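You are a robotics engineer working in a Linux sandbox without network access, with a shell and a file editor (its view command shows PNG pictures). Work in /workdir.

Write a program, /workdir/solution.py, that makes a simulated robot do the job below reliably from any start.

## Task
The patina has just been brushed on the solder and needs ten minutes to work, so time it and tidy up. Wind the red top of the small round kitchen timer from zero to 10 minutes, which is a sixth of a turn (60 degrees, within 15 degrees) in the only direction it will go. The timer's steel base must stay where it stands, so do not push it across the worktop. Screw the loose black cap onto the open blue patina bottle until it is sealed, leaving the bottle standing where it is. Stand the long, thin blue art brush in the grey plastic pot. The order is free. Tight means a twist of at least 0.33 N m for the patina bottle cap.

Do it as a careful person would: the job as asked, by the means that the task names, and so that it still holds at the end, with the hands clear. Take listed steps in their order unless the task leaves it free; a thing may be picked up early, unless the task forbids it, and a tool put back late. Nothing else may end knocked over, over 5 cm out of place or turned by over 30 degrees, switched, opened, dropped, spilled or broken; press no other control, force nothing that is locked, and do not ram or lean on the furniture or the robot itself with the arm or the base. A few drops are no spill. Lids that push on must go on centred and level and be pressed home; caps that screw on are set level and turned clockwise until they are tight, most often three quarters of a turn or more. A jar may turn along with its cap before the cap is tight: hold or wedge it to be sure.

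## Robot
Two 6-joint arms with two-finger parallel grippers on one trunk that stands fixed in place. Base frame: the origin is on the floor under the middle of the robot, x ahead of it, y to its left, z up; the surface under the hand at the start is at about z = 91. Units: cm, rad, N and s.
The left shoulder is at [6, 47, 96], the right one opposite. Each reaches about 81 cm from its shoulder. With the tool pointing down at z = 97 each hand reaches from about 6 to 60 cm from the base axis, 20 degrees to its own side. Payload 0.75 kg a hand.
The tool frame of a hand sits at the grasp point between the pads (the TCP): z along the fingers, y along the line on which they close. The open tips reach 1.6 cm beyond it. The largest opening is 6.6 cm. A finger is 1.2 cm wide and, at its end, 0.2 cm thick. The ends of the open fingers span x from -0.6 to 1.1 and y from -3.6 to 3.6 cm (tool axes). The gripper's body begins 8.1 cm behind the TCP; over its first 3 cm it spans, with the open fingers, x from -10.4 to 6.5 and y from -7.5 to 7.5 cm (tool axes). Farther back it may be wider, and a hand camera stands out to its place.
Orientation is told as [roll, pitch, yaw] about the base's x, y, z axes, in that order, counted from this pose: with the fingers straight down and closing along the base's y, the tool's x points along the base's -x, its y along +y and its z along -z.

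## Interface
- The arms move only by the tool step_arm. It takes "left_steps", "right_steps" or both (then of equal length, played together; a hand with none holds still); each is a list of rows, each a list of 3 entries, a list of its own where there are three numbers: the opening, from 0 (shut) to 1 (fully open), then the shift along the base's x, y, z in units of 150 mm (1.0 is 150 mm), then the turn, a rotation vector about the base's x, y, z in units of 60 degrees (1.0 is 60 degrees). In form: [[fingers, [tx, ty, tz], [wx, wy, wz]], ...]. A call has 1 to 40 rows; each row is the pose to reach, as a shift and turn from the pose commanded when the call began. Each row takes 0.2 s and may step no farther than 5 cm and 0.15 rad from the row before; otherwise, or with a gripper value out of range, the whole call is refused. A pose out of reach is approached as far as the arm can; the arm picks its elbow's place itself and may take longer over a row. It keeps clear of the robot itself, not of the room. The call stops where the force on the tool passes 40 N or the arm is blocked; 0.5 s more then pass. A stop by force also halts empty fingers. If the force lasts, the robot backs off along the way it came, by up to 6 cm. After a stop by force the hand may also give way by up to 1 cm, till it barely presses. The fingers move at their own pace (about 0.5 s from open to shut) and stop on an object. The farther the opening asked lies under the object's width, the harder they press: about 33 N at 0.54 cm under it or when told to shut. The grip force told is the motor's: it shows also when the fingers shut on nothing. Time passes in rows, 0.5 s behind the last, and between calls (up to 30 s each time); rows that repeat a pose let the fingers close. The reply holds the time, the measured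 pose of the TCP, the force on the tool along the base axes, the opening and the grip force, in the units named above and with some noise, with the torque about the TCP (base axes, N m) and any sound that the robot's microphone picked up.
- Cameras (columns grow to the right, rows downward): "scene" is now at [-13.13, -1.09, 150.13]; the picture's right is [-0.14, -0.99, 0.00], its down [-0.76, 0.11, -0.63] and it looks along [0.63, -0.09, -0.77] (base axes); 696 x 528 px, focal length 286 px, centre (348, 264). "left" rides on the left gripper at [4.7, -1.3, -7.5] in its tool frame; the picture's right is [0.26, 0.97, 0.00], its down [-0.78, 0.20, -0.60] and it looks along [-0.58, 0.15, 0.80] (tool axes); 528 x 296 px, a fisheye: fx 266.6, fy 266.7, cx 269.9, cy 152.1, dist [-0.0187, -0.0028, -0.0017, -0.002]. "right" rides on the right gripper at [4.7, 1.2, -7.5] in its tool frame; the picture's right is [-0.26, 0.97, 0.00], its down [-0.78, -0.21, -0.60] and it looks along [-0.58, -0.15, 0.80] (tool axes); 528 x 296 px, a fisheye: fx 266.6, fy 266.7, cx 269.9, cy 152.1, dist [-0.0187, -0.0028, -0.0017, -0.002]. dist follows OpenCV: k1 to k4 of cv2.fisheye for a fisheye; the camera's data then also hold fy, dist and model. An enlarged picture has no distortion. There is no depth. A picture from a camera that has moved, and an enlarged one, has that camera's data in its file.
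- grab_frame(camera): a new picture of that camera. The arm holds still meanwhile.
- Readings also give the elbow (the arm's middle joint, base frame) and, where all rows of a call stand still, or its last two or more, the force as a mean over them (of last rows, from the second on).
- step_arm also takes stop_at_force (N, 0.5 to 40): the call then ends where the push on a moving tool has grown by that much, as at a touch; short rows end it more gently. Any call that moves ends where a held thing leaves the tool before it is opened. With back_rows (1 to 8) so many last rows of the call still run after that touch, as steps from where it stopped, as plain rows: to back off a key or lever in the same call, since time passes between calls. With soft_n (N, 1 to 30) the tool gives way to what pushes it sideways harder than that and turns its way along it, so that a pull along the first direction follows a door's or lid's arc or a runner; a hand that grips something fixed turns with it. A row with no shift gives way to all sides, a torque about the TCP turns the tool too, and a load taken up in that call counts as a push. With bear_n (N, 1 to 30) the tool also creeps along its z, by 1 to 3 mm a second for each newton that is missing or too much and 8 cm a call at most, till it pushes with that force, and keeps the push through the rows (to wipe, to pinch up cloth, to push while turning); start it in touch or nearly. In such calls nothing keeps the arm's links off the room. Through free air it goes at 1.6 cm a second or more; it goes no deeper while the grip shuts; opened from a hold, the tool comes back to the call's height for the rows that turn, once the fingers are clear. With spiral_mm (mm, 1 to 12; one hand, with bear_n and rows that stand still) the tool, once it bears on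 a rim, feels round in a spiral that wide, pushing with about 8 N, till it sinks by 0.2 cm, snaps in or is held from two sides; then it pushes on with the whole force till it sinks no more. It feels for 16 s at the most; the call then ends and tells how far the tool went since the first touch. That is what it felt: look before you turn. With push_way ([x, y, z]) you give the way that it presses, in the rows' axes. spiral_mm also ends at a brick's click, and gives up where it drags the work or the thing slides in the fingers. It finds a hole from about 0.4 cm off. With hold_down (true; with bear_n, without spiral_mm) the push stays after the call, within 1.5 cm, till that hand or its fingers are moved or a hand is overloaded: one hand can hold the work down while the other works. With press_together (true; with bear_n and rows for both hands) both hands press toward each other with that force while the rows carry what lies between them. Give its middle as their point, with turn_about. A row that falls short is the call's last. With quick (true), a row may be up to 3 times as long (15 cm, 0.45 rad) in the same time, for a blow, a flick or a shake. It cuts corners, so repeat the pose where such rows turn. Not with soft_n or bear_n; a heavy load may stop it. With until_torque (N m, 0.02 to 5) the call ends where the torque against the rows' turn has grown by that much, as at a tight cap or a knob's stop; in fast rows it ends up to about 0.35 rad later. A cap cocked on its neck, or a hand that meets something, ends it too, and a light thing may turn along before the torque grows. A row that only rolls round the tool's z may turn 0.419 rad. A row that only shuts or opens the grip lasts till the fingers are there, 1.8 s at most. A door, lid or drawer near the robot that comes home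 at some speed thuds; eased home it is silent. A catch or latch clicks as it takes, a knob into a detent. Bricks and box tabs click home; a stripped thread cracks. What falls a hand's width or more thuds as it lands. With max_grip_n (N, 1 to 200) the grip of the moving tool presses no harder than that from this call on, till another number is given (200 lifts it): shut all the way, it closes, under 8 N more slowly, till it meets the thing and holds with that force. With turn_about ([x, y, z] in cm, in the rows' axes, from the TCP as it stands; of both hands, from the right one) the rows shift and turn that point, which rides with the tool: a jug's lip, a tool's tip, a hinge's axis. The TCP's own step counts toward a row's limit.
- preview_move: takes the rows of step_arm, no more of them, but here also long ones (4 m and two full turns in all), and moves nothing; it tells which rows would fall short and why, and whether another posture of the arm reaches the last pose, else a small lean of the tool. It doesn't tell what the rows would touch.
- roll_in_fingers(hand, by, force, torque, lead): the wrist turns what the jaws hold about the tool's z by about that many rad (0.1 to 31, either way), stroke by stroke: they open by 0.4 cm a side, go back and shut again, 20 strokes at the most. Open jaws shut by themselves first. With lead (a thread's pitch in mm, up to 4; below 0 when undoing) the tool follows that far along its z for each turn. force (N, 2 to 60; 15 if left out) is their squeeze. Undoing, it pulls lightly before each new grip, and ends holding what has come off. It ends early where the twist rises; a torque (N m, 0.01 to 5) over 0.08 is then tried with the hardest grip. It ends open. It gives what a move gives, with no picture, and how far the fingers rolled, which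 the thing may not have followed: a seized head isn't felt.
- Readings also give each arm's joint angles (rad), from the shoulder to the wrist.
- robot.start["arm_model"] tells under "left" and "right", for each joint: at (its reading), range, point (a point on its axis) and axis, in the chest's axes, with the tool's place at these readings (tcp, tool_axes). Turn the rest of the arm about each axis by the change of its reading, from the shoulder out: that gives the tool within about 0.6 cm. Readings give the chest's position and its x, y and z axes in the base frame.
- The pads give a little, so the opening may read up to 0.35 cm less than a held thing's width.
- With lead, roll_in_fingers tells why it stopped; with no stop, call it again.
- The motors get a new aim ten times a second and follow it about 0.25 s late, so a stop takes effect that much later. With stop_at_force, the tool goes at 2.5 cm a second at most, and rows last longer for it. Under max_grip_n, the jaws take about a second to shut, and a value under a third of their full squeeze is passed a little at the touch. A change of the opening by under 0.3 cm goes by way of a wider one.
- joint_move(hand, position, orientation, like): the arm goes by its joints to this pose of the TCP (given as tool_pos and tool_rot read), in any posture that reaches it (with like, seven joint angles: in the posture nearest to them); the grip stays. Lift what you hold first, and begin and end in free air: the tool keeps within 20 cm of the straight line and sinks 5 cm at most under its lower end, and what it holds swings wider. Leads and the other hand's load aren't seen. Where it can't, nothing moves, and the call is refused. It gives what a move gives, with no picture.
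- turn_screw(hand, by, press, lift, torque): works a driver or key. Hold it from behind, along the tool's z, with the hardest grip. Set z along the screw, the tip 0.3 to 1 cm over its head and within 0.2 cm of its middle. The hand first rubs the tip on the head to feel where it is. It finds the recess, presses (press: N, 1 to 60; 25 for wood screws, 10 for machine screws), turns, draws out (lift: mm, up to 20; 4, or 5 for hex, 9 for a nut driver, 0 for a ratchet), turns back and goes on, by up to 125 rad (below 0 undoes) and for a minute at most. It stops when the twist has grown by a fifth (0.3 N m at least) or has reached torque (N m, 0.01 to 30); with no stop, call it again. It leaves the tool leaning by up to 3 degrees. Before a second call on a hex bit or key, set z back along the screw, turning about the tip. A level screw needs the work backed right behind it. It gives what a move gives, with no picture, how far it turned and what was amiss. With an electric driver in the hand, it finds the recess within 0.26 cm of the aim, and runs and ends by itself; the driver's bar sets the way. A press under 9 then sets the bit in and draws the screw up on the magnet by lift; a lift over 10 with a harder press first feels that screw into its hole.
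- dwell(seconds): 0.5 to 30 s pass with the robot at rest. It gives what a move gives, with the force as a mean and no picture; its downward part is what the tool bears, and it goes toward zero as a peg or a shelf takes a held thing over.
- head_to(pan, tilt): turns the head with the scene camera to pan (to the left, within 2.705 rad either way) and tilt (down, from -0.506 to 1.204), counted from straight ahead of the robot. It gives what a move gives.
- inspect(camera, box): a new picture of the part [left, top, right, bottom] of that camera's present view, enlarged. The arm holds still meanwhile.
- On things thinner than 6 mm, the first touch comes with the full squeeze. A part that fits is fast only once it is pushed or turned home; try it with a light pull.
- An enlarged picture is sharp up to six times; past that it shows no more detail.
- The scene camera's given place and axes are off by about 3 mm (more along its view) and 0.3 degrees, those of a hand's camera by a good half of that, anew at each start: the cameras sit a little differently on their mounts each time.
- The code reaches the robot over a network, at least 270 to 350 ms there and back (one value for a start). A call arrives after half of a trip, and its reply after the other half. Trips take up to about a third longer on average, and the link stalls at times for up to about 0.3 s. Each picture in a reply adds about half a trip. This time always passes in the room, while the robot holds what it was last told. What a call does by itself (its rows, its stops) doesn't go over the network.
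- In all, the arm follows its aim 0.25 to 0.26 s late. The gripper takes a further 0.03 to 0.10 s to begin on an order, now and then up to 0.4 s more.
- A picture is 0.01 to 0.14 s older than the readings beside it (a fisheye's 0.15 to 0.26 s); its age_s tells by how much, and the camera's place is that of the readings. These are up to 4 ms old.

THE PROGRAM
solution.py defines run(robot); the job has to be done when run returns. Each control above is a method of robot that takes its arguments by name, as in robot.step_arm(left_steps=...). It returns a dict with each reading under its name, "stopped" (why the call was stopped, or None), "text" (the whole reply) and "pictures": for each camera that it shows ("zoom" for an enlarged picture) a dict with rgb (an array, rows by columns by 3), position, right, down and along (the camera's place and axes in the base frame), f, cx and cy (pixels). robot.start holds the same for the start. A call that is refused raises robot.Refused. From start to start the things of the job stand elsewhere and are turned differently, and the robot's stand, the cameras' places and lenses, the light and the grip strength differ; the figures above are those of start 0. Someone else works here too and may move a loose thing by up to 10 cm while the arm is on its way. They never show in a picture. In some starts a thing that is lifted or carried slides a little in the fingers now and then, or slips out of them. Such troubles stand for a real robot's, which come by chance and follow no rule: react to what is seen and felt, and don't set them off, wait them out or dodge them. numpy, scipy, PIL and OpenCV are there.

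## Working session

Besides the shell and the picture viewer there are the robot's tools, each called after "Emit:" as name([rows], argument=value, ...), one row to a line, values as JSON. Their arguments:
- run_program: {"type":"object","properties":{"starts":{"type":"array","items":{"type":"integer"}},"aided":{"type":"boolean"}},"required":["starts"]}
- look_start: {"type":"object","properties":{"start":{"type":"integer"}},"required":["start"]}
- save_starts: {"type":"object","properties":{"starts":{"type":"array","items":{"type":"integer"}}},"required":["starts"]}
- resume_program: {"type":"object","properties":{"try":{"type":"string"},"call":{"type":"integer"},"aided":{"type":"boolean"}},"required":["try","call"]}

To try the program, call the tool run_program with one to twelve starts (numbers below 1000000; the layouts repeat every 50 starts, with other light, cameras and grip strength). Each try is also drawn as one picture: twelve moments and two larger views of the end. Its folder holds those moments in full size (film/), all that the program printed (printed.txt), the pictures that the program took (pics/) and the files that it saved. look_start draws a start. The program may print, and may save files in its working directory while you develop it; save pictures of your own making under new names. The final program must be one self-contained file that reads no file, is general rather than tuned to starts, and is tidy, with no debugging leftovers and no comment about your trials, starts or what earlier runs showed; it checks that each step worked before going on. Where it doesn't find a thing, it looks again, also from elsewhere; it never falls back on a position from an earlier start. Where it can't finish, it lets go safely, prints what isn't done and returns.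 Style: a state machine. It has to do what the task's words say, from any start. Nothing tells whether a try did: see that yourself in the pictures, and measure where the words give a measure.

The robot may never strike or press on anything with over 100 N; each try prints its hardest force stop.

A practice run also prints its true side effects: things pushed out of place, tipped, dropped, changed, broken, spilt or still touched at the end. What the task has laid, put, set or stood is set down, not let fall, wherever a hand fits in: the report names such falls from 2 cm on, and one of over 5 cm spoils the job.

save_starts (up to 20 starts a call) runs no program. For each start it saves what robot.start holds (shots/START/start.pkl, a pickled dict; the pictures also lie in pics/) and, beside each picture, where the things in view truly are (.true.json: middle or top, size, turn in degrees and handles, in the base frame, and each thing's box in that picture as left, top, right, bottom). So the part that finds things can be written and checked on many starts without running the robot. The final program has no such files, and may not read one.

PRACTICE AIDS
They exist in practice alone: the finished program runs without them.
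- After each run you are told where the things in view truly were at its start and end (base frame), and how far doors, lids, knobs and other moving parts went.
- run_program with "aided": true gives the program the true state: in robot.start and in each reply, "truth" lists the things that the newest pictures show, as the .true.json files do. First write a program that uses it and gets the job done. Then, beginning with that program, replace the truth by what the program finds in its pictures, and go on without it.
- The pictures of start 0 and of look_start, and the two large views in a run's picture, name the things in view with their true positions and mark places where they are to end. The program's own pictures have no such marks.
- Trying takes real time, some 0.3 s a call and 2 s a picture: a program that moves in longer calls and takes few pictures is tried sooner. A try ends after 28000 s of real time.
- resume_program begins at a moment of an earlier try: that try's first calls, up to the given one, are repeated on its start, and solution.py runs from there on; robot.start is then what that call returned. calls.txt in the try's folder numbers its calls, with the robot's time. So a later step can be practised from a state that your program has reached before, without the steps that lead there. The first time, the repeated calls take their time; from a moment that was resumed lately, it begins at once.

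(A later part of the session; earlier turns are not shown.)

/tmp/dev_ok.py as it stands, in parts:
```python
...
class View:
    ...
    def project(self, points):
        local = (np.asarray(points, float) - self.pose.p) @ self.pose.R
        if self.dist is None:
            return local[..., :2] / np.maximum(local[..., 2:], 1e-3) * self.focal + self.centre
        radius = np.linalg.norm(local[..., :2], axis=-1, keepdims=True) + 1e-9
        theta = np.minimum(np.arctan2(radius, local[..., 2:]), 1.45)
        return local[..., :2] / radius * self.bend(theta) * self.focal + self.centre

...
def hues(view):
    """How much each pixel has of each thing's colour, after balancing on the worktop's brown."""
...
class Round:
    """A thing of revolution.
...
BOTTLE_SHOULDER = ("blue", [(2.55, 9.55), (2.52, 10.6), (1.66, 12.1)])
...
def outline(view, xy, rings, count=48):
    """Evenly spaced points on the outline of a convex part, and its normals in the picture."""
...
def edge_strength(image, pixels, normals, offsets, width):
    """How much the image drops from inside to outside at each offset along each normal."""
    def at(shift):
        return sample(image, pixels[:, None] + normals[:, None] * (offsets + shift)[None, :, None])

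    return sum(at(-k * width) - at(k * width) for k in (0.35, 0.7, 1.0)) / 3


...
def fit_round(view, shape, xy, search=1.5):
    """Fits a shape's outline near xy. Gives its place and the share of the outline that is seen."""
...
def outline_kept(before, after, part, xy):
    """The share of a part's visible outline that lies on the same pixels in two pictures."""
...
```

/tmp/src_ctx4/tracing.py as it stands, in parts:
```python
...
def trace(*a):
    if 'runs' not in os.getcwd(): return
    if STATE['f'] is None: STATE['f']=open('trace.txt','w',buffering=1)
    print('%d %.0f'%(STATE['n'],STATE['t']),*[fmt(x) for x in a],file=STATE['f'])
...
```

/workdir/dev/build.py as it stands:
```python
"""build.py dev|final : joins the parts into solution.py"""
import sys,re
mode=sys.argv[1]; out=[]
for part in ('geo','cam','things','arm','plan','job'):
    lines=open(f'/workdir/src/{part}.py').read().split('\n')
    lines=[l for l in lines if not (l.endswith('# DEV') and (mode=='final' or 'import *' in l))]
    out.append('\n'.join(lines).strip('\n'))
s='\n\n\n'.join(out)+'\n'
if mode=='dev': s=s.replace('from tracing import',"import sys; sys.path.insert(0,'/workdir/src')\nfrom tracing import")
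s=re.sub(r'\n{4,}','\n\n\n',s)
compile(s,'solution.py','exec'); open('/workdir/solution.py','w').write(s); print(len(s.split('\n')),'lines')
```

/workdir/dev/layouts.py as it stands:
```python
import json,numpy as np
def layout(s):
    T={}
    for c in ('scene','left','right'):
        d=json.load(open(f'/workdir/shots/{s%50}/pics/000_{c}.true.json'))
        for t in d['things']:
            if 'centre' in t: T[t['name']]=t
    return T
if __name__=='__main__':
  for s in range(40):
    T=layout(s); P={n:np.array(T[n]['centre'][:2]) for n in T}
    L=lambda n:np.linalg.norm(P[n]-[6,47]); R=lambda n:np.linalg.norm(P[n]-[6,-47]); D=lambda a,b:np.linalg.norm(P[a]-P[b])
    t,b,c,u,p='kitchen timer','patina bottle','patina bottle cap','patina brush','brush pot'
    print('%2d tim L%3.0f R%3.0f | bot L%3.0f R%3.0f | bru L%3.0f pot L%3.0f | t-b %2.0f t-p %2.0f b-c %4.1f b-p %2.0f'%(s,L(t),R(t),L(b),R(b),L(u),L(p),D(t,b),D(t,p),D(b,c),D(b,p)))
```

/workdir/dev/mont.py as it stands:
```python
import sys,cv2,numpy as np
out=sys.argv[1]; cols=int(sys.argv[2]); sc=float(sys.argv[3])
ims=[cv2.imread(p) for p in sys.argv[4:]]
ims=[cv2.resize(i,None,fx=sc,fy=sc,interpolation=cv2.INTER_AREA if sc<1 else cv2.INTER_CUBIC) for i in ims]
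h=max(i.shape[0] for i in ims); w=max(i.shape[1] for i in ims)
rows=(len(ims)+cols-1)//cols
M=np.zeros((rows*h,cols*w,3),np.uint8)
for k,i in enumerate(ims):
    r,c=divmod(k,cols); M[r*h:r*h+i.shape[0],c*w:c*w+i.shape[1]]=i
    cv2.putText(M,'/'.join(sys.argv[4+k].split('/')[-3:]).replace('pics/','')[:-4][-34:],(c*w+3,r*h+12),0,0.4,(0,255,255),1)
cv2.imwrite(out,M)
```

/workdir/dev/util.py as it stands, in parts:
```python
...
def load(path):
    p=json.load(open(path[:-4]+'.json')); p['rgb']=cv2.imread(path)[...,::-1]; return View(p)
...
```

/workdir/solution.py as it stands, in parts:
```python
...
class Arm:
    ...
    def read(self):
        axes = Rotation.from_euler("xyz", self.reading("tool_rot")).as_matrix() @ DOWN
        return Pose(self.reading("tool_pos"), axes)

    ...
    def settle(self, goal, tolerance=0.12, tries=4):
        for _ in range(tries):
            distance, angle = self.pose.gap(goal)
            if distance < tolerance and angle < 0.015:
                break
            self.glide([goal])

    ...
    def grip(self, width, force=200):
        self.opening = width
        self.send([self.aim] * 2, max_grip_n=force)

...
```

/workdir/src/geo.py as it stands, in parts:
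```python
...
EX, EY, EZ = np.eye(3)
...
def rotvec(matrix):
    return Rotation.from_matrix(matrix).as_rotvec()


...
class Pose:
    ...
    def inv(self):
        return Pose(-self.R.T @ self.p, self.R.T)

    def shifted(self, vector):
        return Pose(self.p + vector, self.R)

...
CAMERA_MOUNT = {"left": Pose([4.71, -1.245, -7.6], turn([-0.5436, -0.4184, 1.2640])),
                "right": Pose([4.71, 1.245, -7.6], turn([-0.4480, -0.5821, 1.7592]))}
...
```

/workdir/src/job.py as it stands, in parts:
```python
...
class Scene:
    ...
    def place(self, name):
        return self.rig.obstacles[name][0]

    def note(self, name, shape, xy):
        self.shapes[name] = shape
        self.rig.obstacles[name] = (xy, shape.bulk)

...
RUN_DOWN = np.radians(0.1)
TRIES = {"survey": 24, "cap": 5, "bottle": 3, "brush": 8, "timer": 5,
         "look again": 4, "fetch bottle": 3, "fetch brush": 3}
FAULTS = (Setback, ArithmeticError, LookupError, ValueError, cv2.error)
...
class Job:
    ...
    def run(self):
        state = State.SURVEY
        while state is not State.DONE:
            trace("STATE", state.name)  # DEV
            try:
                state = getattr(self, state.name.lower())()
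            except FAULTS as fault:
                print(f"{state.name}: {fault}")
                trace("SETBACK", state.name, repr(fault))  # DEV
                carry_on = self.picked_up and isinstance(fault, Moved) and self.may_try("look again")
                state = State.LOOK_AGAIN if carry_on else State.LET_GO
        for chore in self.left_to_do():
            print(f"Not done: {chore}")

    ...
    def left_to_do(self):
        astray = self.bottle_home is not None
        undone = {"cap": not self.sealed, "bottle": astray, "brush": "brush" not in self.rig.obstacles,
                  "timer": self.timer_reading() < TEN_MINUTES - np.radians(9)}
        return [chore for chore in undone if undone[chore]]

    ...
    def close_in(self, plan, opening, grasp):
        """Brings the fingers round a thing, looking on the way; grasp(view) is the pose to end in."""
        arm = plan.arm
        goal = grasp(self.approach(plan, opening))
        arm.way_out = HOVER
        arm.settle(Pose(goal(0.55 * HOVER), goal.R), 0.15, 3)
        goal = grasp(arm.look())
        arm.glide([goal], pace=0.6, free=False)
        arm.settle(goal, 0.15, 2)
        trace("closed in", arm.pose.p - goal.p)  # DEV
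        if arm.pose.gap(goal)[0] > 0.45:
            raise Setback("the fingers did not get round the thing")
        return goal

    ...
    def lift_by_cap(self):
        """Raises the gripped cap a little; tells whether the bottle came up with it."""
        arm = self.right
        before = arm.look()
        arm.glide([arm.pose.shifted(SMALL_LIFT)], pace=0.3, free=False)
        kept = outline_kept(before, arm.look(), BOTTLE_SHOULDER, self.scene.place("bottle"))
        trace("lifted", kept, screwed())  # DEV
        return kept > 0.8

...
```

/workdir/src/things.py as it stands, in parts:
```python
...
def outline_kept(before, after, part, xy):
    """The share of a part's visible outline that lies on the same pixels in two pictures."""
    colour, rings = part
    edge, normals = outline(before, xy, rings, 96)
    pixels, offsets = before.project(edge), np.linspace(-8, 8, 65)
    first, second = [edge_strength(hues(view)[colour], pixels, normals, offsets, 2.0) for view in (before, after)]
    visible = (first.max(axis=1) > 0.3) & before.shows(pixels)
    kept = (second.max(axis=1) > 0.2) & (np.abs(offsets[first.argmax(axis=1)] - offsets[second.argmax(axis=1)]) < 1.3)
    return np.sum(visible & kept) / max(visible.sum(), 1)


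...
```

View /workdir/runs/032_start212/film.png

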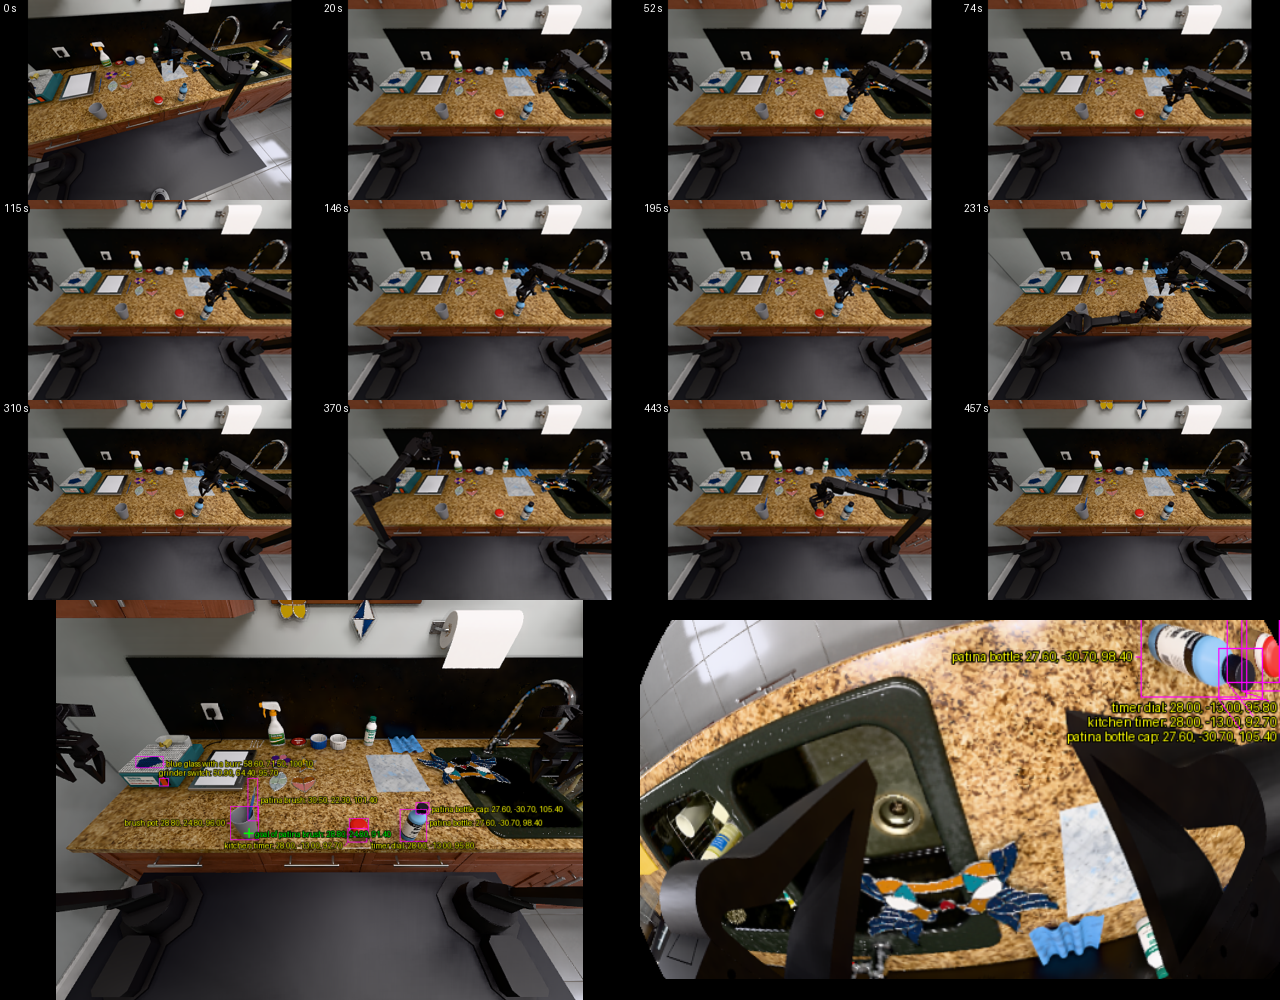

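```bash
cd /workdir && cp solution.py /tmp/final_v1.py && cp solution.py dev/final_v1.py && cat dev/t_lift.py | head -30; sed -n 70,100p runs/032_start212/calls.txt | cut -c1-110; ls runs/032_start212/pics | sed -n 38,66p | tr '\n' ' '
```

```text
from util import *
for d in sorted(glob.glob('/workdir/runs/027*')):
    ps=sorted(glob.glob(d+'/pics/*right.png')); vs=[load(p) for p in ps]; out=[]
    for p,a,b in zip(ps,vs,vs[1:]):
        dd=b.told.p-a.told.p
        if 0.6<dd[2]<1.5 and np.linalg.norm(dd[:2])<.4:
            tool=a.told@CAMERA_MOUNT['right'].inv(); c=tool([.25,0,1.2]); r=[]
            for h in (14.5,15.6):
                a.pose=a.told.shifted((91+h-c[2])*EZ)
                xy,seen=fit_round(a,Round(None,[BOTTLE_SHOULDER],None),c[:2]); r.append((round(seen,2),round(float(outline_kept(a,b,BOTTLE_SHOULDER,xy)),2)))
            out.append((os.path.basename(p)[:3],r))
    print(d[-12:],out)
70 98.8 s step_arm
71 101.0 s joint_move
72 101.3 s inspect
73 105.9 s joint_move
74 106.3 s grab_frame
75 107.1 s grab_frame
76 108.7 s step_arm
77 109.0 s grab_frame
78 111.8 s step_arm
79 112.2 s grab_frame
80 115.3 s step_arm
81 116.7 s step_arm
82 117.0 s grab_frame
83 120.0 s step_arm
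84 120.3 s grab_frame
85 124.2 s step_arm
86 126.7 s step_arm
87 128.1 s step_arm
88 130.1 s step_arm
89 132.5 s joint_move
90 132.9 s inspect
91 136.4 s joint_move
92 136.8 s grab_frame
93 137.6 s grab_frame
94 139.2 s step_arm
95 139.5 s grab_frame
96 142.2 s step_arm
97 142.8 s grab_frame
98 145.9 s step_arm
99 147.4 s step_arm
100 147.7 s grab_frame
026_right.png 027_scene.json 027_scene.png 028_zoom.json 028_zoom.png 029_zoom.json 029_zoom.png 031_right.json 031_right.png 034_right.json 034_right.png 039_right.json 039_right.png 040_zoom.json 040_zoom.png 044_right.json 044_right.png 045_scene.json 045_scene.png 047_right.json 047_right.png 048_zoom.json 048_zoom.png 049_zoom.json 049_zoom.png 052_right.json 052_right.png 053_zoom.json 053_zoom.png 
```

```bash
cd /workdir && sed -n 100,104p runs/032_start212/calls.txt; python3 dev/mont.py /tmp/m.png 2 1.0 runs/032_start212/pics/100_right.png runs/032_start212/pics/102_right.png; python3 dev/build.py dev
```

```text
100 147.7 s grab_frame
101 150.6 s step_arm
102 150.9 s grab_frame
103 154.1 s step_arm
104 155.5 s step_arm
1846 lines[ WARN:0@0.015] global loadsave.cpp:275 findDecoder imread_('runs/032_start212/pics/102_right.png'): can't open/read file: check file path/integrity
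Traceback (most recent call last):
  File "/workdir/dev/mont.py", line 4, in <module>
    ims=[cv2.resize(i,None,fx=sc,fy=sc,interpolation=cv2.INTER_AREA if sc<1 else cv2.INTER_CUBIC) for i in ims]
         ~~~~~~~~~~^^^^^^^^^^^^^^^^^^^^^^^^^^^^^^^^^^^^^^^^^^^^^^^^^^^^^^^^^^^^^^^^^^^^^^^^^^^^^^
cv2.error: OpenCV(4.12.0) /io/opencv/modules/imgproc/src/resize.cpp:4208: error: (-215:Assertion failed) !ssize.empty() in function 'resize'
```

View /tmp/m.png

```text
The path /tmp/m.png does not exist. Please provide a valid path.
```

Emit:
run_program(starts=[212,225], aided=true)

```text
start 212: the program ran to its end; ended at 387 s after 267 calls; force stops 0; side effects: none; picture: runs/033_start212/film.png
truly, at the start (base frame, cm): timer dial middle [28.0, -12.9, 95.8], turned to 0.0 degrees (shut 0.0, open 355.0); patina bottle middle [27.9, -30.4, 98.4], turned -74.0 degrees; patina brush middle [63.0, 28.5, 91.5], turned -2.0 degrees; brush pot top [28.8, 24.8, 91.4], turned -63.0 degrees; kitchen timer middle [28.0, -12.9, 92.7], turned -128.0 degrees; patina bottle cap middle [37.0, -35.0, 91.8], turned -90.0 degrees; brush pot middle [28.8, 24.8, 96.0], turned -63.0 degrees; grinder switch middle [50.9, 64.4, 95.7], turned to -7.0 degrees (shut -7.0, open 7.0); blue glass with a burr middle [58.6, 71.5, 100.1], turned -80.0 degrees; top tool unit drawer middle [46.2, 53.0, 78.5], slid to 0.0 (shut 0.0, open 47.5); light box middle [64.5, 44.0, 92.1], turned 0.0 degrees; heart suncatcher middle [54.3, 7.0, 91.2], turned -82.0 degrees; towel unit drawer middle [46.4, -37.0, 78.8], slid to 0.0 (shut 0.0, open 47.5); stained paper towel middle [63.5, -35.5, 91.1], its own corners [[49.3, -24.5, 91.0], [49.9, -47.2, 91.1], [77.7, -46.5, 91.2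], [77.1, -23.8, 91.1]], 100% lying open
truly, at the end (base frame, cm): timer dial middle [27.9, -13.0, 95.8], turned to 61.1 degrees (shut 0.0, open 355.0); patina bottle middle [27.7, -30.5, 98.4], turned -73.0 degrees; patina brush middle [31.8, 25.2, 101.3], turned 3.0 degrees; brush pot top [28.8, 24.8, 91.4], turned -63.0 degrees; kitchen timer middle [27.9, -13.0, 92.7], turned -129.0 degrees; patina bottle cap middle [27.7, -30.5, 105.4], turned 42.0 degrees; grinder switch middle [50.9, 64.4, 95.7], turned to -7.0 degrees (shut -7.0, open 7.0); brush pot middle [28.8, 24.8, 96.0], turned -63.0 degrees; blue glass with a burr middle [58.6, 71.5, 100.1], turned -80.0 degrees
truly, parts that move: timer dial turns from 0 (shut) to 355 (open) degrees: 0 at the start, 0 to 62.9 on the way, 61.1 at the end; grinder switch turns from -7 (shut) to 7 (open) degrees: -7 at the start, -7 to -7 on the way, -7 at the end; top tool unit drawer slides from 0 (shut) to 475 (open) mm: 0 at the start, 0 to 0 on the way, 0 at the end; towel unit drawer slides from 0 (shut) to 475 (open) mm: 0 at the start, 0 to 0 on the way, 0 at the end; supply unit drawer slides from 0 (shut) to 475 (open) mm: 0 at the start, 0 to 0 on the way, 0 at the end; spray trigger turns from 0 (shut) to 20 (open) degrees: -0 at the start, -0 to -0 on the way, -0 at the end; light box power button slides from 0 (shut) to 2 (open) mm: -0 at the start, -0 to -0 on the way, -0 at the end
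The cap is tight at 0.68 N m

start 225: the program ran to its end; ended at 359 s after 247 calls; force stops 0; side effects: none; picture: runs/033_start225/film.png
truly, at the start (base frame, cm): timer dial middle [43.2, 5.6, 95.8], turned to 0.0 degrees (shut 0.0, open 355.0); patina bottle middle [41.3, -11.1, 98.4], turned -52.0 degrees; patina brush middle [63.0, 43.5, 91.5], turned -2.0 degrees; brush pot top [42.2, 40.3, 91.4], turned -21.0 degrees; kitchen timer middle [43.2, 5.6, 92.7], turned -7.0 degrees; patina bottle cap middle [37.0, -20.0, 91.8], turned -90.0 degrees; brush pot middle [42.2, 40.3, 96.0], turned -21.0 degrees; heart suncatcher middle [54.3, 22.0, 91.2], turned -82.0 degrees; bluebird suncatcher middle [66.3, -53.2, 92.3], turned -88.0 degrees; supply unit drawer middle [46.4, 18.0, 78.8], slid to 0.0 (shut 0.0, open 47.5); leaf suncatcher middle [56.9, 33.5, 91.2], turned -96.0 degrees
truly, at the end (base frame, cm): timer dial middle [43.2, 5.7, 95.8], turned to 62.1 degrees (shut 0.0, open 355.0); patina bottle middle [40.8, -11.5, 98.4], turned -56.0 degrees; patina brush middle [42.3, 37.3, 101.3], turned -82.0 degrees; brush pot top [42.2, 40.3, 91.4], turned -21.0 degrees; kitchen timer middle [43.2, 5.7, 92.7], turned -7.0 degrees; brush pot middle [42.2, 40.3, 96.0], turned -21.0 degrees; grinder switch middle [50.9, 79.4, 95.7], turned to -7.0 degrees (shut -7.0, open 7.0)
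truly, parts that move: timer dial turns from 0 (shut) to 355 (open) degrees: 0 at the start, 0 to 64 on the way, 62.1 at the end; supply unit drawer slides from 0 (shut) to 475 (open) mm: 0 at the start, 0 to 0 on the way, 0 at the end; grinder switch turns from -7 (shut) to 7 (open) degrees: -7 at the start, -7 to -7 on the way, -7 at the end; towel unit drawer slides from 0 (shut) to 475 (open) mm: 0 at the start, 0 to 0 on the way, 0 at the end; spray trigger turns from 0 (shut) to 20 (open) degrees: -0 at the start, -0 to -0 on the way, -0 at the end; top tool unit drawer slides from 0 (shut) to 475 (open) mm: 0 at the start, 0 to 0 on the way, 0 at the end; light box power button slides from 0 (shut) to 2 (open) mm: -0 at the start, -0 to -0 on the way, -0 at the end
The cap is tight at 0.53 N m
WIND_TIMER: the fingers did not get round the thing
```

```bash
cd /workdir && ls runs/032_start212/pics | grep "^\(09\|10\).*png" | tr '\n' ' '; echo; sed -n '/STATE WIND_TIMER/,$p' runs/033_start225/trace.txt | grep -v "spot\|in pot" | head -42 | cut -c1-170; grep -h "closed in" runs/03[13]_*/trace.txt runs/029*/trace.txt | python3 -c "
import sys,re,numpy as np
d=[np.linalg.norm([float(x) for x in re.search(r'\[(.*)\]',l).group(1).split()]) for l in sys.stdin]; print(len(d),np.round(np.sort(d)[-12:],2))"; grep -h " lifted" runs/03[013]_*/trace.txt runs/02[89]*/trace.txt | awk '{print $4}' | sort -n | tr '\n' ' '
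```

```text
090_scene.png 092_right.png 094_right.png 098_right.png 100_right.png 108_zoom.png 
187 272 STATE WIND_TIMER
187 272 plan wind the timer left 0.95 [0.9 0.65 0.76 -0.12 1.57 0.61] tilt 0.15 {cost:0.95 angle:1.10}
191 283    look left [-0.28 -0.16 -0.2] [-0.65 -0.44 0.12] (316 260 0.00)
193 287    glide left [-2 5 -15 -3 9 -2] [0 1 -1 -1 1 -1] [0.22 0.05 0.19] F [-14.9 19.8 -10.5]
194 287    look left [0.02 0.04 0.07] [0.11 0.1 0.12] (282 243 0.00)
194 287    sight timer [-0.08 0.06] 1.00
195 290    glide left [0 7 -5 3 -3 4] [0 -1 1 1 -1 1] [0.06 -0.12 -0.24] F [15.2 -19.7 7.8]
196 292    glide left [0 -10 13 1 -5 1] [0 -1 1 -1 1 -1] [-0.08 0.13 0.2] F [-14.2 16.9 -9.6]
197 294    glide left [0 6 -3 3 -2 -1] [0 1 -1 0 1 -1] [0.05 -0.08 -0.23] F [10.4 -13 5.5]
198 294    look left [0.03 0 0.01] [0.01 0.05 -0.02] (274 251 0.00)
198 294    sight timer [0.01 0] 1.00
199 298    glide left [-1 4 2 -1 0 5] [-1 1 1 -1 -1 1] [0.05 0.08 -0.32] F [-2.8 3.4 -3.7]
200 300    glide left [-1 -4 0 1 -5 -2] [0 -1 -1 0 0 -1] [0.08 -0.04 0.25] F [4.4 -5.1 2.6]
201 301    glide left [0 6 5 -4 0 3] [0 1 0 -1 1 1] [0.01 0.15 -0.51] F [-2.3 4.1 -3.9]
201 301 closed in [0.01 0.15 -0.51]
201 301 SETBACK WIND_TIMER Setback('the fingers did not get round the thing')
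201 301 STATE LET_GO
202 303    glide left [-1 -4 16 0 -8 1] [1 -1 -1 0 1 -1] [-0.01 0.07 -0.22] F [2 -1.7 -1.3]
203 306    glide left [-1 0 14 3 -14 -2] [0 -1 0 0 0 0] [0.18 -0.11 -0.38] F [10.5 -12.2 10.5]
205 310 STATE SURVEY
215 310 survey {timer:[43.47 5.96] pot:[42.57 40.71] bottle:[40.66 -11.19] brush:[42.57 40.71]} True None (1.40 4.10)
215 310 STATE WIND_TIMER
215 310 plan wind the timer left 1.16 [0.9 0.67 0.73 -0.12 1.59 0.6] tilt 0.15 {cost:1.16 angle:1.10}
219 320    look left [-0.16 0.01 -0.12] [0.12 -0.03 0.01] (318 248 0.00)
221 325    glide left [-1 -5 -1 1 2 4] [0 1 -1 -1 -1 0] [-0.05 0.08 0.26] F [-15.7 20 -11.1]
222 325    look left [0.12 0.03 0.09] [-0.06 0.01 -0.03] (286 250 0.00)
222 325    sight timer [-0.08 0.06] 1.00
223 328    glide left [0 1 -5 0 3 2] [0 -1 1 -1 -1 1] [-0.01 -0.01 0.04] F [1.7 -2.1 -0.4]
224 328    look left [0.01 -0 -0.01] [-0.07 0.02 0.01] (278 255 0.00)
224 328    sight timer [0.01 0] 1.00
225 331    glide left [-1 4 1 3 1 0] [-1 1 1 0 -1 0] [-0.02 -0 -0.23] F [1.9 -1.7 -2.8]
226 333    glide left [-1 0 1 3 1 0] [0 -1 0 -1 0 0] [0.01 0.01 -0.03] F [-5.5 6.9 -4.7]
226 333 closed in [0.01 0.01 -0.03]
227 334 squeeze timer 6.05 31.90
228 336    glide left [0 0 5 1 -1 0] [0 0 0 -1 -1 0] [-0.04 0.04 -0.15] F [8.7 -9.1 10.8]
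229 341    glide left [2 2 1 0 4 -4] [-1 1 -1 1 1 -1] [-0.1 0.02 -0.17] F [6.9 -9.6 11.1]
229 341 wound 63.42 [6.9 -9.6 11.1] [-0.1 0.02 -0.17]
230 342    glide left [1 2 0 -2 4 0] [-1 -1 0 0 -1 1] [-0.04 0.01 -0.05] F [-12.4 13.4 -2.9]
232 346    glide left [-2 -2 8 0 -5 -2] [-1 1 -1 0 1 1] [0.07 0.11 -0.13] F [-12.6 14.7 -11.1]
233 348    glide left [0 -2 5 0 -6 0] [0 -1 0 0 0 0] [0.05 -0.06 -0.04] F [12.2 -14.6 16.1]
236 352    dial ((63.00 0.95) (2.50 0.66) (32.50 0.26)) None None
236 352 dial 63.00 ((dial [43.2 5.7 95.8 62.8 0]) (timer [43.2 5.7 92.7 -7 0]))
83 [0.16 0.17 0.18 0.19 0.24 0.24 0.26 0.29 0.37 0.37 0.41 0.53]
0.15 0.15 0.15 0.16 0.17 0.17 0.18 0.19 0.19 0.19 0.20 0.20 0.20 0.22 0.22 0.23 0.25 0.27 0.28 0.29 0.31 0.34 0.35 0.36 0.38 0.38 0.41 0.41 0.42 0.46 0.49 0.67 0.69 0.98 1.00 1.00 1.00 1.00 1.00 1.00 1.00 1.00 1.00 1.00 1.00 1.00 1.00 1.00 1.00 1.00 1.00 1.00 1.00 1.00 1.00 1.00 1.00 1.00 1.00 1.00 1.00 1.00 1.00 1.00 1.00 
```

```bash
cd /workdir && python3 dev/mont.py /tmp/m.png 2 1.0 runs/032_start212/pics/098_right.png runs/032_start212/pics/100_right.png; cd dev && python3 - <<'E'
from util import *
a,b=load('/workdir/runs/032_start212/pics/098_right.png'),load('/workdir/runs/032_start212/pics/100_right.png')
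print(b.told.p-a.told.p, np.degrees(rotvec(b.told.R@a.told.R.T)))
tool=a.told@CAMERA_MOUNT['right'].inv(); c=tool([.25,0,1.2])
a.pose=a.told.shifted((91+14.5-c[2])*EZ)
xy,seen=fit_round(a,Round(None,[BOTTLE_SHOULDER],None),c[:2]); print(seen,outline_kept(a,b,BOTTLE_SHOULDER,xy))
edge,normals=outline(a,xy,BOTTLE_SHOULDER[1],96); px=a.project(edge); off=np.linspace(-8,8,65)
f,s=[edge_strength(hues(v)['blue'],px,normals,off,2.0) for v in (a,b)]
vis=f.max(1)>.3
print((off[f.argmax(1)]-off[s.argmax(1)])[vis])
E
```

```text
[-0.02 -0.06  1.03] [-0.24  0.09 -0.04]
0.6458333333333334 1.0
[ 0.00  0.00  0.00 -0.50  0.00  0.00 -0.25 -0.25  0.00  0.00  0.00 -0.25  0.00  0.00  0.00 -0.25  0.00  0.00  0.00  0.00  0.00  0.00 -0.25  0.00  0.00  0.00  0.25  0.00  0.00  0.00  0.00  0.00  0.00
  0.00  0.00  0.00 -0.25  0.00  0.00  0.00  0.00 -0.25  0.00  0.00  0.00  0.00  0.00  0.25  0.00  0.25  0.00  0.00  0.00 -0.25  0.00  0.00 -0.25  0.00 -0.50  0.00  0.00  0.00]
```

View /tmp/m.png

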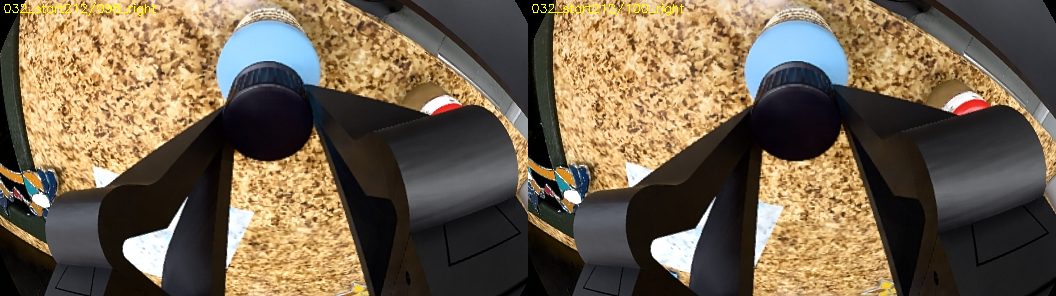

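```bash
cd /workdir && grep "STATE\|plan\|capped?\|lifted\|sight bottle" runs/033_start212/trace.txt | sed -n 8,32p | cut -c1-150; cd dev; sed -i "s#glob.glob('/workdir/runs/027\*')#glob.glob('/workdir/runs/02[89]*')+glob.glob('/workdir/runs/03*')#; s#print(d\[-12:\],out)#print(*[max(r)[1] for _,r in out],end=' ')#" t_lift.py; python3 t_lift.py | tr ' ' '\n' | sort -n | uniq -c | awk '{printf "%s×%s ",$2,$1}'; cat fake.py
```

```text
58 74 lifted 1.00 (rel 35 [0 -0.1 14.6] b [28 -30.4 99.7 -73 0])
70 98 capped? [28.25 -30.81] 0.43 0.89
70 98 STATE HOLD_BOTTLE
70 98 STATE FETCH_BOTTLE
70 98 plan shift the bottle right 0.00 [0.64 -0.27 1.68 0.01 1.71 0.04] tilt 0.00 {cost:0.00}
75 106    sight bottle [0.04 0.07] 0.82
77 109    sight bottle [-0 0] 0.81
82 117 lifted 1.00 (rel 77 [0 0 14.5] b [27.9 -30.7 99.4 -74 0])
88 129 capped? [30.58 -25.42] 0.43 0.89
88 129 STATE HOLD_BOTTLE
92 136 plan hold the bottle left 1.53 [1.38 0.71 1.19 1.31 -0.44 -1.13] tilt 1.40 {cost:1.53}
102 145 capped? [30.59 -25.42] 0.41 0.86
106 153 capped? [30.62 -25.5] 0.34 0.73
106 153 STATE TIGHTEN_CAP
106 153 plan turn the cap right 0.23 [0.73 -0.1 1.51 0.01 1.71 0.73] tilt 0.00 {cost:0.23 back:0.40 onward:2.10}
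112 159    sight bottle [-0.07 0.07] 0.75
114 162    sight bottle [-0.02 -0] 0.76
142 219 STATE SURVEY
157 229 STATE RETURN_BOTTLE
157 229 plan shift the bottle right 0.00 [0.74 -0.1 1.51 0.01 1.71 0.04] tilt 0.00 {cost:0.00}
162 240    sight bottle [0.07 0.01] 0.83
164 243    sight bottle [-0.01 -0.01] 0.83
170 253 lifted 1.00 (rel 255 [0 0 14.4] b [30 -25.2 99.3 -73 0])
176 266 capped? [28.01 -30.83] 0.39 0.88
176 266 STATE SURVEY
×6 0.13×5 0.15×1 0.17×3 0.18×1 0.19×1 0.2×1 0.21×2 0.22×1 0.23×1 0.24×1 0.25×1 0.27×2 0.3×1 0.31×1 0.33×1 0.35×2 0.4×2 0.41×1 0.42×1 0.43×2 0.44×1 0.55×1 0.6×1 0.67×1 0.73×1 0.98×2 1.0×47 from util import *
from plan import *
from layouts import layout
class Fake:
    start=pickle.load(open('/workdir/shots/0/start.pkl','rb'))
def fake_rig(s,rig=Rig(Fake())):
    T=layout(s); rig.readings=dict(Fake.start)
    for h in SIDE: rig.readings[h+'_joint angles']=np.insert(postures(h,Pose([25,55*SIDE[h],120],DOWN))[0],2,0)
    X={k:np.array(T[n]['centre'][:2]) for k,n in {'timer':'kitchen timer','bottle':'patina bottle','cap':'patina bottle cap','pot':'brush pot'}.items()}
    rig.obstacles={k:(X[k],S.bulk) for k,S in (('timer',TIMER),('bottle',CAPPED_BOTTLE),('pot',POT))}
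    t=T['patina brush']; u=heading(np.radians(t['yaw'])); X['brush']=Brush(above(t['centre'],.45)-11.25*u,u)
    return rig,X
```

```bash
cd /workdir && python3 - <<'E'
def sub(f,a,b):
    s=open(f).read(); assert s.count(a)==1,(f,a,s.count(a)); open(f,'w').write(s.replace(a,b))
j='src/job.py'; t='src/things.py'
sub(t,'''    colour, rings = part
''','''    colour, rings = part
    xy, _ = fit_round(before, Round(None, [part], None), xy)
''')
sub(j,'return kept > 0.8','return kept > 0.87')
sub(j,'"fetch bottle": 3','"fetch bottle": 5')
sub(j,'''        arm.settle(goal, 0.15, 2)
        trace("closed in"''','''        arm.settle(goal, 0.15, 2)
        arm.settle(goal, 0.3, 2)
        trace("closed in"''')
E
python3 dev/build.py dev && cat >> solution.py <<'E'

# practice only: feigned troubles, chosen by the start's number
import os
CASE = int(re.search(r'start(\d+)', os.getcwd()).group(1)) if (re := __import__('re')) else 0
def once(name, action, after=False):
    plain, done = getattr(Job, name), []
    def wrapped(self):
        if not done:
            done.append(1); trace("FEIGN", name); action(self)
        return plain(self)
    setattr(Job, name, wrapped)
def misplace(name, d):
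    return lambda job: job.scene.note(name, job.scene.shapes[name], job.scene.place(name) + d)
def drop(hand):
    def act(job):
        arm = job.rig.arms[hand]
        arm.grip(arm.width + 1.0); arm.grip(0)
    return act
if CASE == 251:
    once("pick_cap", misplace("cap", (-4, 5))); once("seat_cap", misplace("bottle", (3, 6))); once("stand_brush", misplace("pot", (-5, -5))); once("wind_timer", misplace("timer", (6, 3)))
if CASE == 252:
    once("pick_cap", misplace("cap", (-1.5, 1.5))); once("seat_cap", misplace("bottle", (-2, 1))); once("hold_bottle", misplace("bottle", (2, 2))); once("stand_brush", misplace("pot", (2, -1.5))); once("wind_timer", misplace("timer", (2, 1)))
if CASE == 256:
    once("seat_cap", drop("right")); once("stand_brush", drop("left")); once("hold_bottle", misplace("bottle", (-4, 6)))
E
```

```text
1848 lines
```

Emit:
run_program(starts=[251,252,256], aided=true)

```text
start 251: the program ran to its end; ended at 366 s after 269 calls; force stops 0; side effects: none; picture: runs/034_start251/film.png
truly, at the start (base frame, cm): timer dial middle [43.3, 1.8, 95.8], turned to 0.0 degrees (shut 0.0, open 355.0); patina bottle middle [30.4, -15.2, 98.4], turned 90.0 degrees; patina brush middle [56.1, 40.3, 91.5], turned 178.0 degrees; brush pot top [33.9, 34.5, 91.4], turned 90.0 degrees; kitchen timer middle [43.3, 1.8, 92.7], turned -168.0 degrees; patina bottle cap middle [37.0, -25.0, 91.8], turned -90.0 degrees; brush pot middle [33.9, 34.5, 96.0], turned 90.0 degrees; heart suncatcher middle [54.3, 17.0, 91.2], turned -82.0 degrees; leaf suncatcher middle [56.9, 28.5, 91.2], turned -96.0 degrees; supply unit drawer middle [46.4, 13.0, 78.8], slid to 0.0 (shut 0.0, open 47.5)
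truly, at the end (base frame, cm): timer dial middle [43.3, 1.9, 95.8], turned to 60.5 degrees (shut 0.0, open 355.0); patina bottle middle [30.2, -15.4, 98.4], turned 84.0 degrees; patina brush middle [36.2, 32.6, 101.3], turned -38.0 degrees; brush pot top [33.9, 34.5, 91.4], turned 90.0 degrees; kitchen timer middle [43.3, 1.9, 92.7], turned -169.0 degrees; brush pot middle [33.9, 34.5, 96.0], turned 90.0 degrees; grinder switch middle [50.9, 74.4, 95.7], turned to -7.0 degrees (shut -7.0, open 7.0); patina bottle cap middle [30.2, -15.4, 105.4], turned 54.0 degrees
truly, parts that move: timer dial turns from 0 (shut) to 355 (open) degrees: 0 at the start, 0 to 62 on the way, 60.5 at the end; supply unit drawer slides from 0 (shut) to 475 (open) mm: 0 at the start, 0 to 0 on the way, 0 at the end; towel unit drawer slides from 0 (shut) to 475 (open) mm: 0 at the start, 0 to 0 on the way, 0 at the end; grinder switch turns from -7 (shut) to 7 (open) degrees: -7 at the start, -7 to -7 on the way, -7 at the end; spray trigger turns from 0 (shut) to 20 (open) degrees: -0 at the start, -0 to -0 on the way, -0 at the end; top tool unit drawer slides from 0 (shut) to 475 (open) mm: 0 at the start, 0 to 0 on the way, 0 at the end; light box power button slides from 0 (shut) to 2 (open) mm: -0 at the start, -0 to -0 on the way, -0 at the end
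PICK_CAP: the cap has moved
SEAT_CAP: the bottle has moved
The cap is tight at 0.59 N m
STAND_BRUSH: the pot has moved
WIND_TIMER: the timer has moved

start 252: the program ran to its end; ended at 430 s after 315 calls; force stops 0; side effects: none; picture: runs/034_start252/film.png
truly, at the start (base frame, cm): timer dial middle [44.8, 5.1, 95.8], turned to 0.0 degrees (shut 0.0, open 355.0); patina bottle middle [42.0, -7.5, 98.4], turned 2.0 degrees; patina brush middle [63.0, 38.5, 91.5], turned -2.0 degrees; brush pot top [37.8, 21.3, 91.4], turned -36.0 degrees; kitchen timer middle [44.8, 5.1, 92.7], turned -176.0 degrees; brush pot middle [37.8, 21.3, 96.0], turned -36.0 degrees; patina bottle cap middle [37.0, -25.0, 91.8], turned -90.0 degrees; heart suncatcher middle [54.3, 17.0, 91.2], turned -82.0 degrees; supply unit drawer middle [46.4, 13.0, 78.8], slid to 0.0 (shut 0.0, open 47.5); leaf suncatcher middle [56.9, 28.4, 91.2], turned -96.0 degrees
truly, at the end (base frame, cm): timer dial middle [44.9, 5.2, 95.8], turned to 60.1 degrees (shut 0.0, open 355.0); patina bottle middle [41.7, -7.5, 98.4], turned -6.0 degrees; patina brush middle [38.2, 18.3, 101.3], turned -86.0 degrees; brush pot top [37.8, 21.3, 91.4], turned -36.0 degrees; kitchen timer middle [44.9, 5.2, 92.7], turned -175.0 degrees; grinder switch middle [50.9, 74.4, 95.7], turned to -7.0 degrees (shut -7.0, open 7.0); brush pot middle [37.8, 21.3, 96.0], turned -36.0 degrees
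truly, parts that move: timer dial turns from 0 (shut) to 355 (open) degrees: 0 at the start, 0 to 69.7 on the way, 60.1 at the end; supply unit drawer slides from 0 (shut) to 475 (open) mm: 0 at the start, 0 to 0 on the way, 0 at the end; grinder switch turns from -7 (shut) to 7 (open) degrees: -7 at the start, -7 to -7 on the way, -7 at the end; towel unit drawer slides from 0 (shut) to 475 (open) mm: 0 at the start, 0 to 0 on the way, 0 at the end; light box power button slides from 0 (shut) to 2 (open) mm: -0 at the start, -0 to -0 on the way, -0 at the end; spray trigger turns from 0 (shut) to 20 (open) degrees: -0 at the start, -0 to -0 on the way, -0 at the end; top tool unit drawer slides from 0 (shut) to 475 (open) mm: 0 at the start, 0 to 0 on the way, 0 at the end
PICK_CAP: the cap has moved
SEAT_CAP: the bottle is not where it was
HOLD_BOTTLE: the cap does not show on the bottle
The cap is tight at 0.54 N m
WIND_TIMER: the timer has moved
STAND_BRUSH: the pot has moved

start 256: the program ran to its end; ended at 1378 s after 880 calls; force stops 0; side effects: patina bottle/cap tipped; picture: runs/034_start256/film.png
truly, at the start (base frame, cm): timer dial middle [43.4, 17.6, 95.8], turned to 0.0 degrees (shut 0.0, open 355.0); patina bottle middle [33.9, -13.2, 98.4], turned 179.0 degrees; patina brush middle [63.0, 38.5, 91.5], turned -2.0 degrees; brush pot top [27.5, 17.0, 91.4], turned 115.0 degrees; kitchen timer middle [43.4, 17.6, 92.7], turned -39.0 degrees; brush pot middle [27.5, 17.0, 96.0], turned 115.0 degrees; patina bottle cap middle [37.0, -25.0, 91.8], turned -90.0 degrees; heart suncatcher middle [54.3, 17.0, 91.2], turned -82.0 degrees; leaf suncatcher middle [56.9, 28.4, 91.2], turned -96.0 degrees; supply unit drawer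 middle [46.4, 13.0, 78.8], slid to 0.0 (shut 0.0, open 47.5)
truly, at the end (base frame, cm): timer dial middle [43.4, 17.6, 95.8], turned to 53.1 degrees (shut 0.0, open 355.0); patina bottle middle [33.4, -13.4, 98.4], turned 175.0 degrees; patina brush middle [30.5, 17.6, 101.3], turned 23.0 degrees; kitchen timer middle [43.4, 17.6, 92.7], turned -39.0 degrees; grinder switch middle [50.9, 74.4, 95.7], turned to -7.0 degrees (shut -7.0, open 7.0); patina bottle cap middle [39.2, -27.9, 91.8], turned -175.0 degrees
truly, parts that move: timer dial turns from 0 (shut) to 355 (open) degrees: 0 at the start, 0 to 67.7 on the way, 53.1 at the end; supply unit drawer slides from 0 (shut) to 475 (open) mm: 0 at the start, 0 to 0 on the way, 0 at the end; towel unit drawer slides from 0 (shut) to 475 (open) mm: 0 at the start, 0 to 0 on the way, 0 at the end; grinder switch turns from -7 (shut) to 7 (open) degrees: -7 at the start, -7 to -7 on the way, -7 at the end; spray trigger turns from 0 (shut) to 20 (open) degrees: -0 at the start, -0 to -0 on the way, -0 at the end; light box power button slides from 0 (shut) to 2 (open) mm: -0 at the start, -0 to -0 on the way, -0 at the end; top tool unit drawer slides from 0 (shut) to 475 (open) mm: 0 at the start, 0 to 0 on the way, 0 at the end; diamond bit turns from 0 (shut) to 360 (open) degrees: 0 at the start, 0 to 0 on the way, 0 at the end
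SEAT_CAP: the cap is not properly in the fingers
SEAT_CAP: the cap does not go over the neck
SEAT_CAP: the bottle is not where it was
SEAT_CAP: the cap does not go over the neck
SEAT_CAP: the cap does not go over the neck
SEAT_CAP: the cap does not go over the neck
STAND_BRUSH: the brush has left the fingers
Not done: cap
```

```bash
cd /workdir && python3 - <<'E'
import re,glob
for d in sorted(glob.glob('runs/03[134]_*')+glob.glob('runs/029_*')):
    s=open(d+'/trace.txt').read()
    if 'STATE TIGHTEN_CAP' not in s: continue
    s=s[s.rindex('STATE TIGHTEN_CAP'):]
    r=[(int(m[2]),float(m[1])) for m in re.finditer(r'screw \S+ \S+ twist (\S+) .*?rel (\d+)',s)]
    after=re.search(r'lifted \S+ \(rel (\d+)',s)
    k=next(i for i in range(len(r)-1,0,-1) if r[i][1]<0.16)
    print(d[5:],' '.join('%d:%.2f'%x for x in r[k-1:]), 'later',after and after[1])
E
grep -h "  ! " runs/03[134]_*/trace.txt runs/029*/trace.txt | sed 's/^[0-9]* [0-9]* *//' | cut -c1-110 | sort | uniq -c | sort -rn | head
```

```text
029_start118 230:0.06 244:0.09 257:0.48 261:0.55 264:0.64 later None
029_start119 233:0.08 236:0.06 250:0.28 253:0.34 257:0.41 260:0.49 264:0.71 266:0.68 later None
029_start121 229:0.10 232:0.02 246:0.20 259:0.56 262:0.66 later None
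029_start124 228:0.02 241:0.08 253:0.34 256:0.40 257:0.44 260:0.54 262:0.62 later None
029_start125 224:0.06 238:0.07 252:0.33 256:0.42 259:0.55 260:0.46 260:0.47 259:0.33 260:0.61 later None
029_start127 231:0.05 234:0.05 246:0.40 249:0.45 251:0.55 253:0.58 later None
029_start128 233:0.04 242:0.09 255:0.38 258:0.53 261:0.57 later None
029_start129 223:0.12 237:0.12 250:0.26 254:0.37 257:0.50 261:0.57 later None
029_start14 223:0.04 237:0.07 250:0.33 254:0.43 256:0.47 259:0.56 262:0.62 later None
029_start85 224:0.05 238:0.08 252:0.31 253:0.26 254:0.46 258:0.55 260:0.57 later 260
031_start31 223:0.10 238:0.04 251:0.27 253:0.26 253:0.33 255:0.33 257:0.44 259:0.49 261:0.54 262:0.62 later None
031_start32 226:0.08 229:0.08 242:0.28 246:0.37 248:0.43 251:0.54 252:0.47 252:0.43 253:0.53 later None
031_start33 219:0.07 233:0.03 247:0.27 251:0.28 254:0.38 258:0.55 261:0.64 later None
031_start36 226:0.06 240:0.06 250:0.26 253:0.35 254:0.37 258:0.51 258:0.52 later None
031_start37 221:0.06 235:0.08 248:0.30 252:0.36 256:0.51 257:0.42 260:0.48 263:0.62 later None
031_start38 233:0.08 246:0.14 255:0.45 258:0.43 259:0.57 261:0.63 later None
031_start39 221:0.03 234:0.06 248:0.25 251:0.34 255:0.40 258:0.51 260:0.50 later None
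033_start212 211:0.09 225:0.07 239:0.21 252:0.53 256:0.68 later 255
033_start225 224:-0.00 238:0.07 251:0.39 254:0.50 258:0.53 later None
034_start251 232:0.08 245:0.15 258:0.52 259:0.49 262:0.59 later None
034_start252 231:0.09 239:0.04 252:0.43 256:0.54 260:0.53 later None
```

```bash
cd /workdir && python3 - <<'E'
def sub(f,a,b):
    s=open(f).read(); assert s.count(a)==1,(f,a,s.count(a)); open(f,'w').write(s.replace(a,b))
j='src/job.py'
sub(j,'TRIES = {"survey"','''CHORES = {"cap": "sealing the bottle with its cap", "bottle": "putting the bottle back where it stood",
          "brush": "standing the brush in the pot", "timer": "winding the timer to 10 minutes"}
TRIES = {"survey"''')
sub(j,'print(f"Not done: {chore}")','print(f"Not done: {CHORES[chore]}")')
sub(j,'return [chore for chore in undone if undone[chore]]','return [chore for chore in CHORES if undone[chore]]')
E
python3 dev/build.py final && python3 dev/lint.py | tail -3 && cp solution.py dev/final_v2.py
```

```text
1814 lines
undefined set()
attr never loaded set()
[]
```

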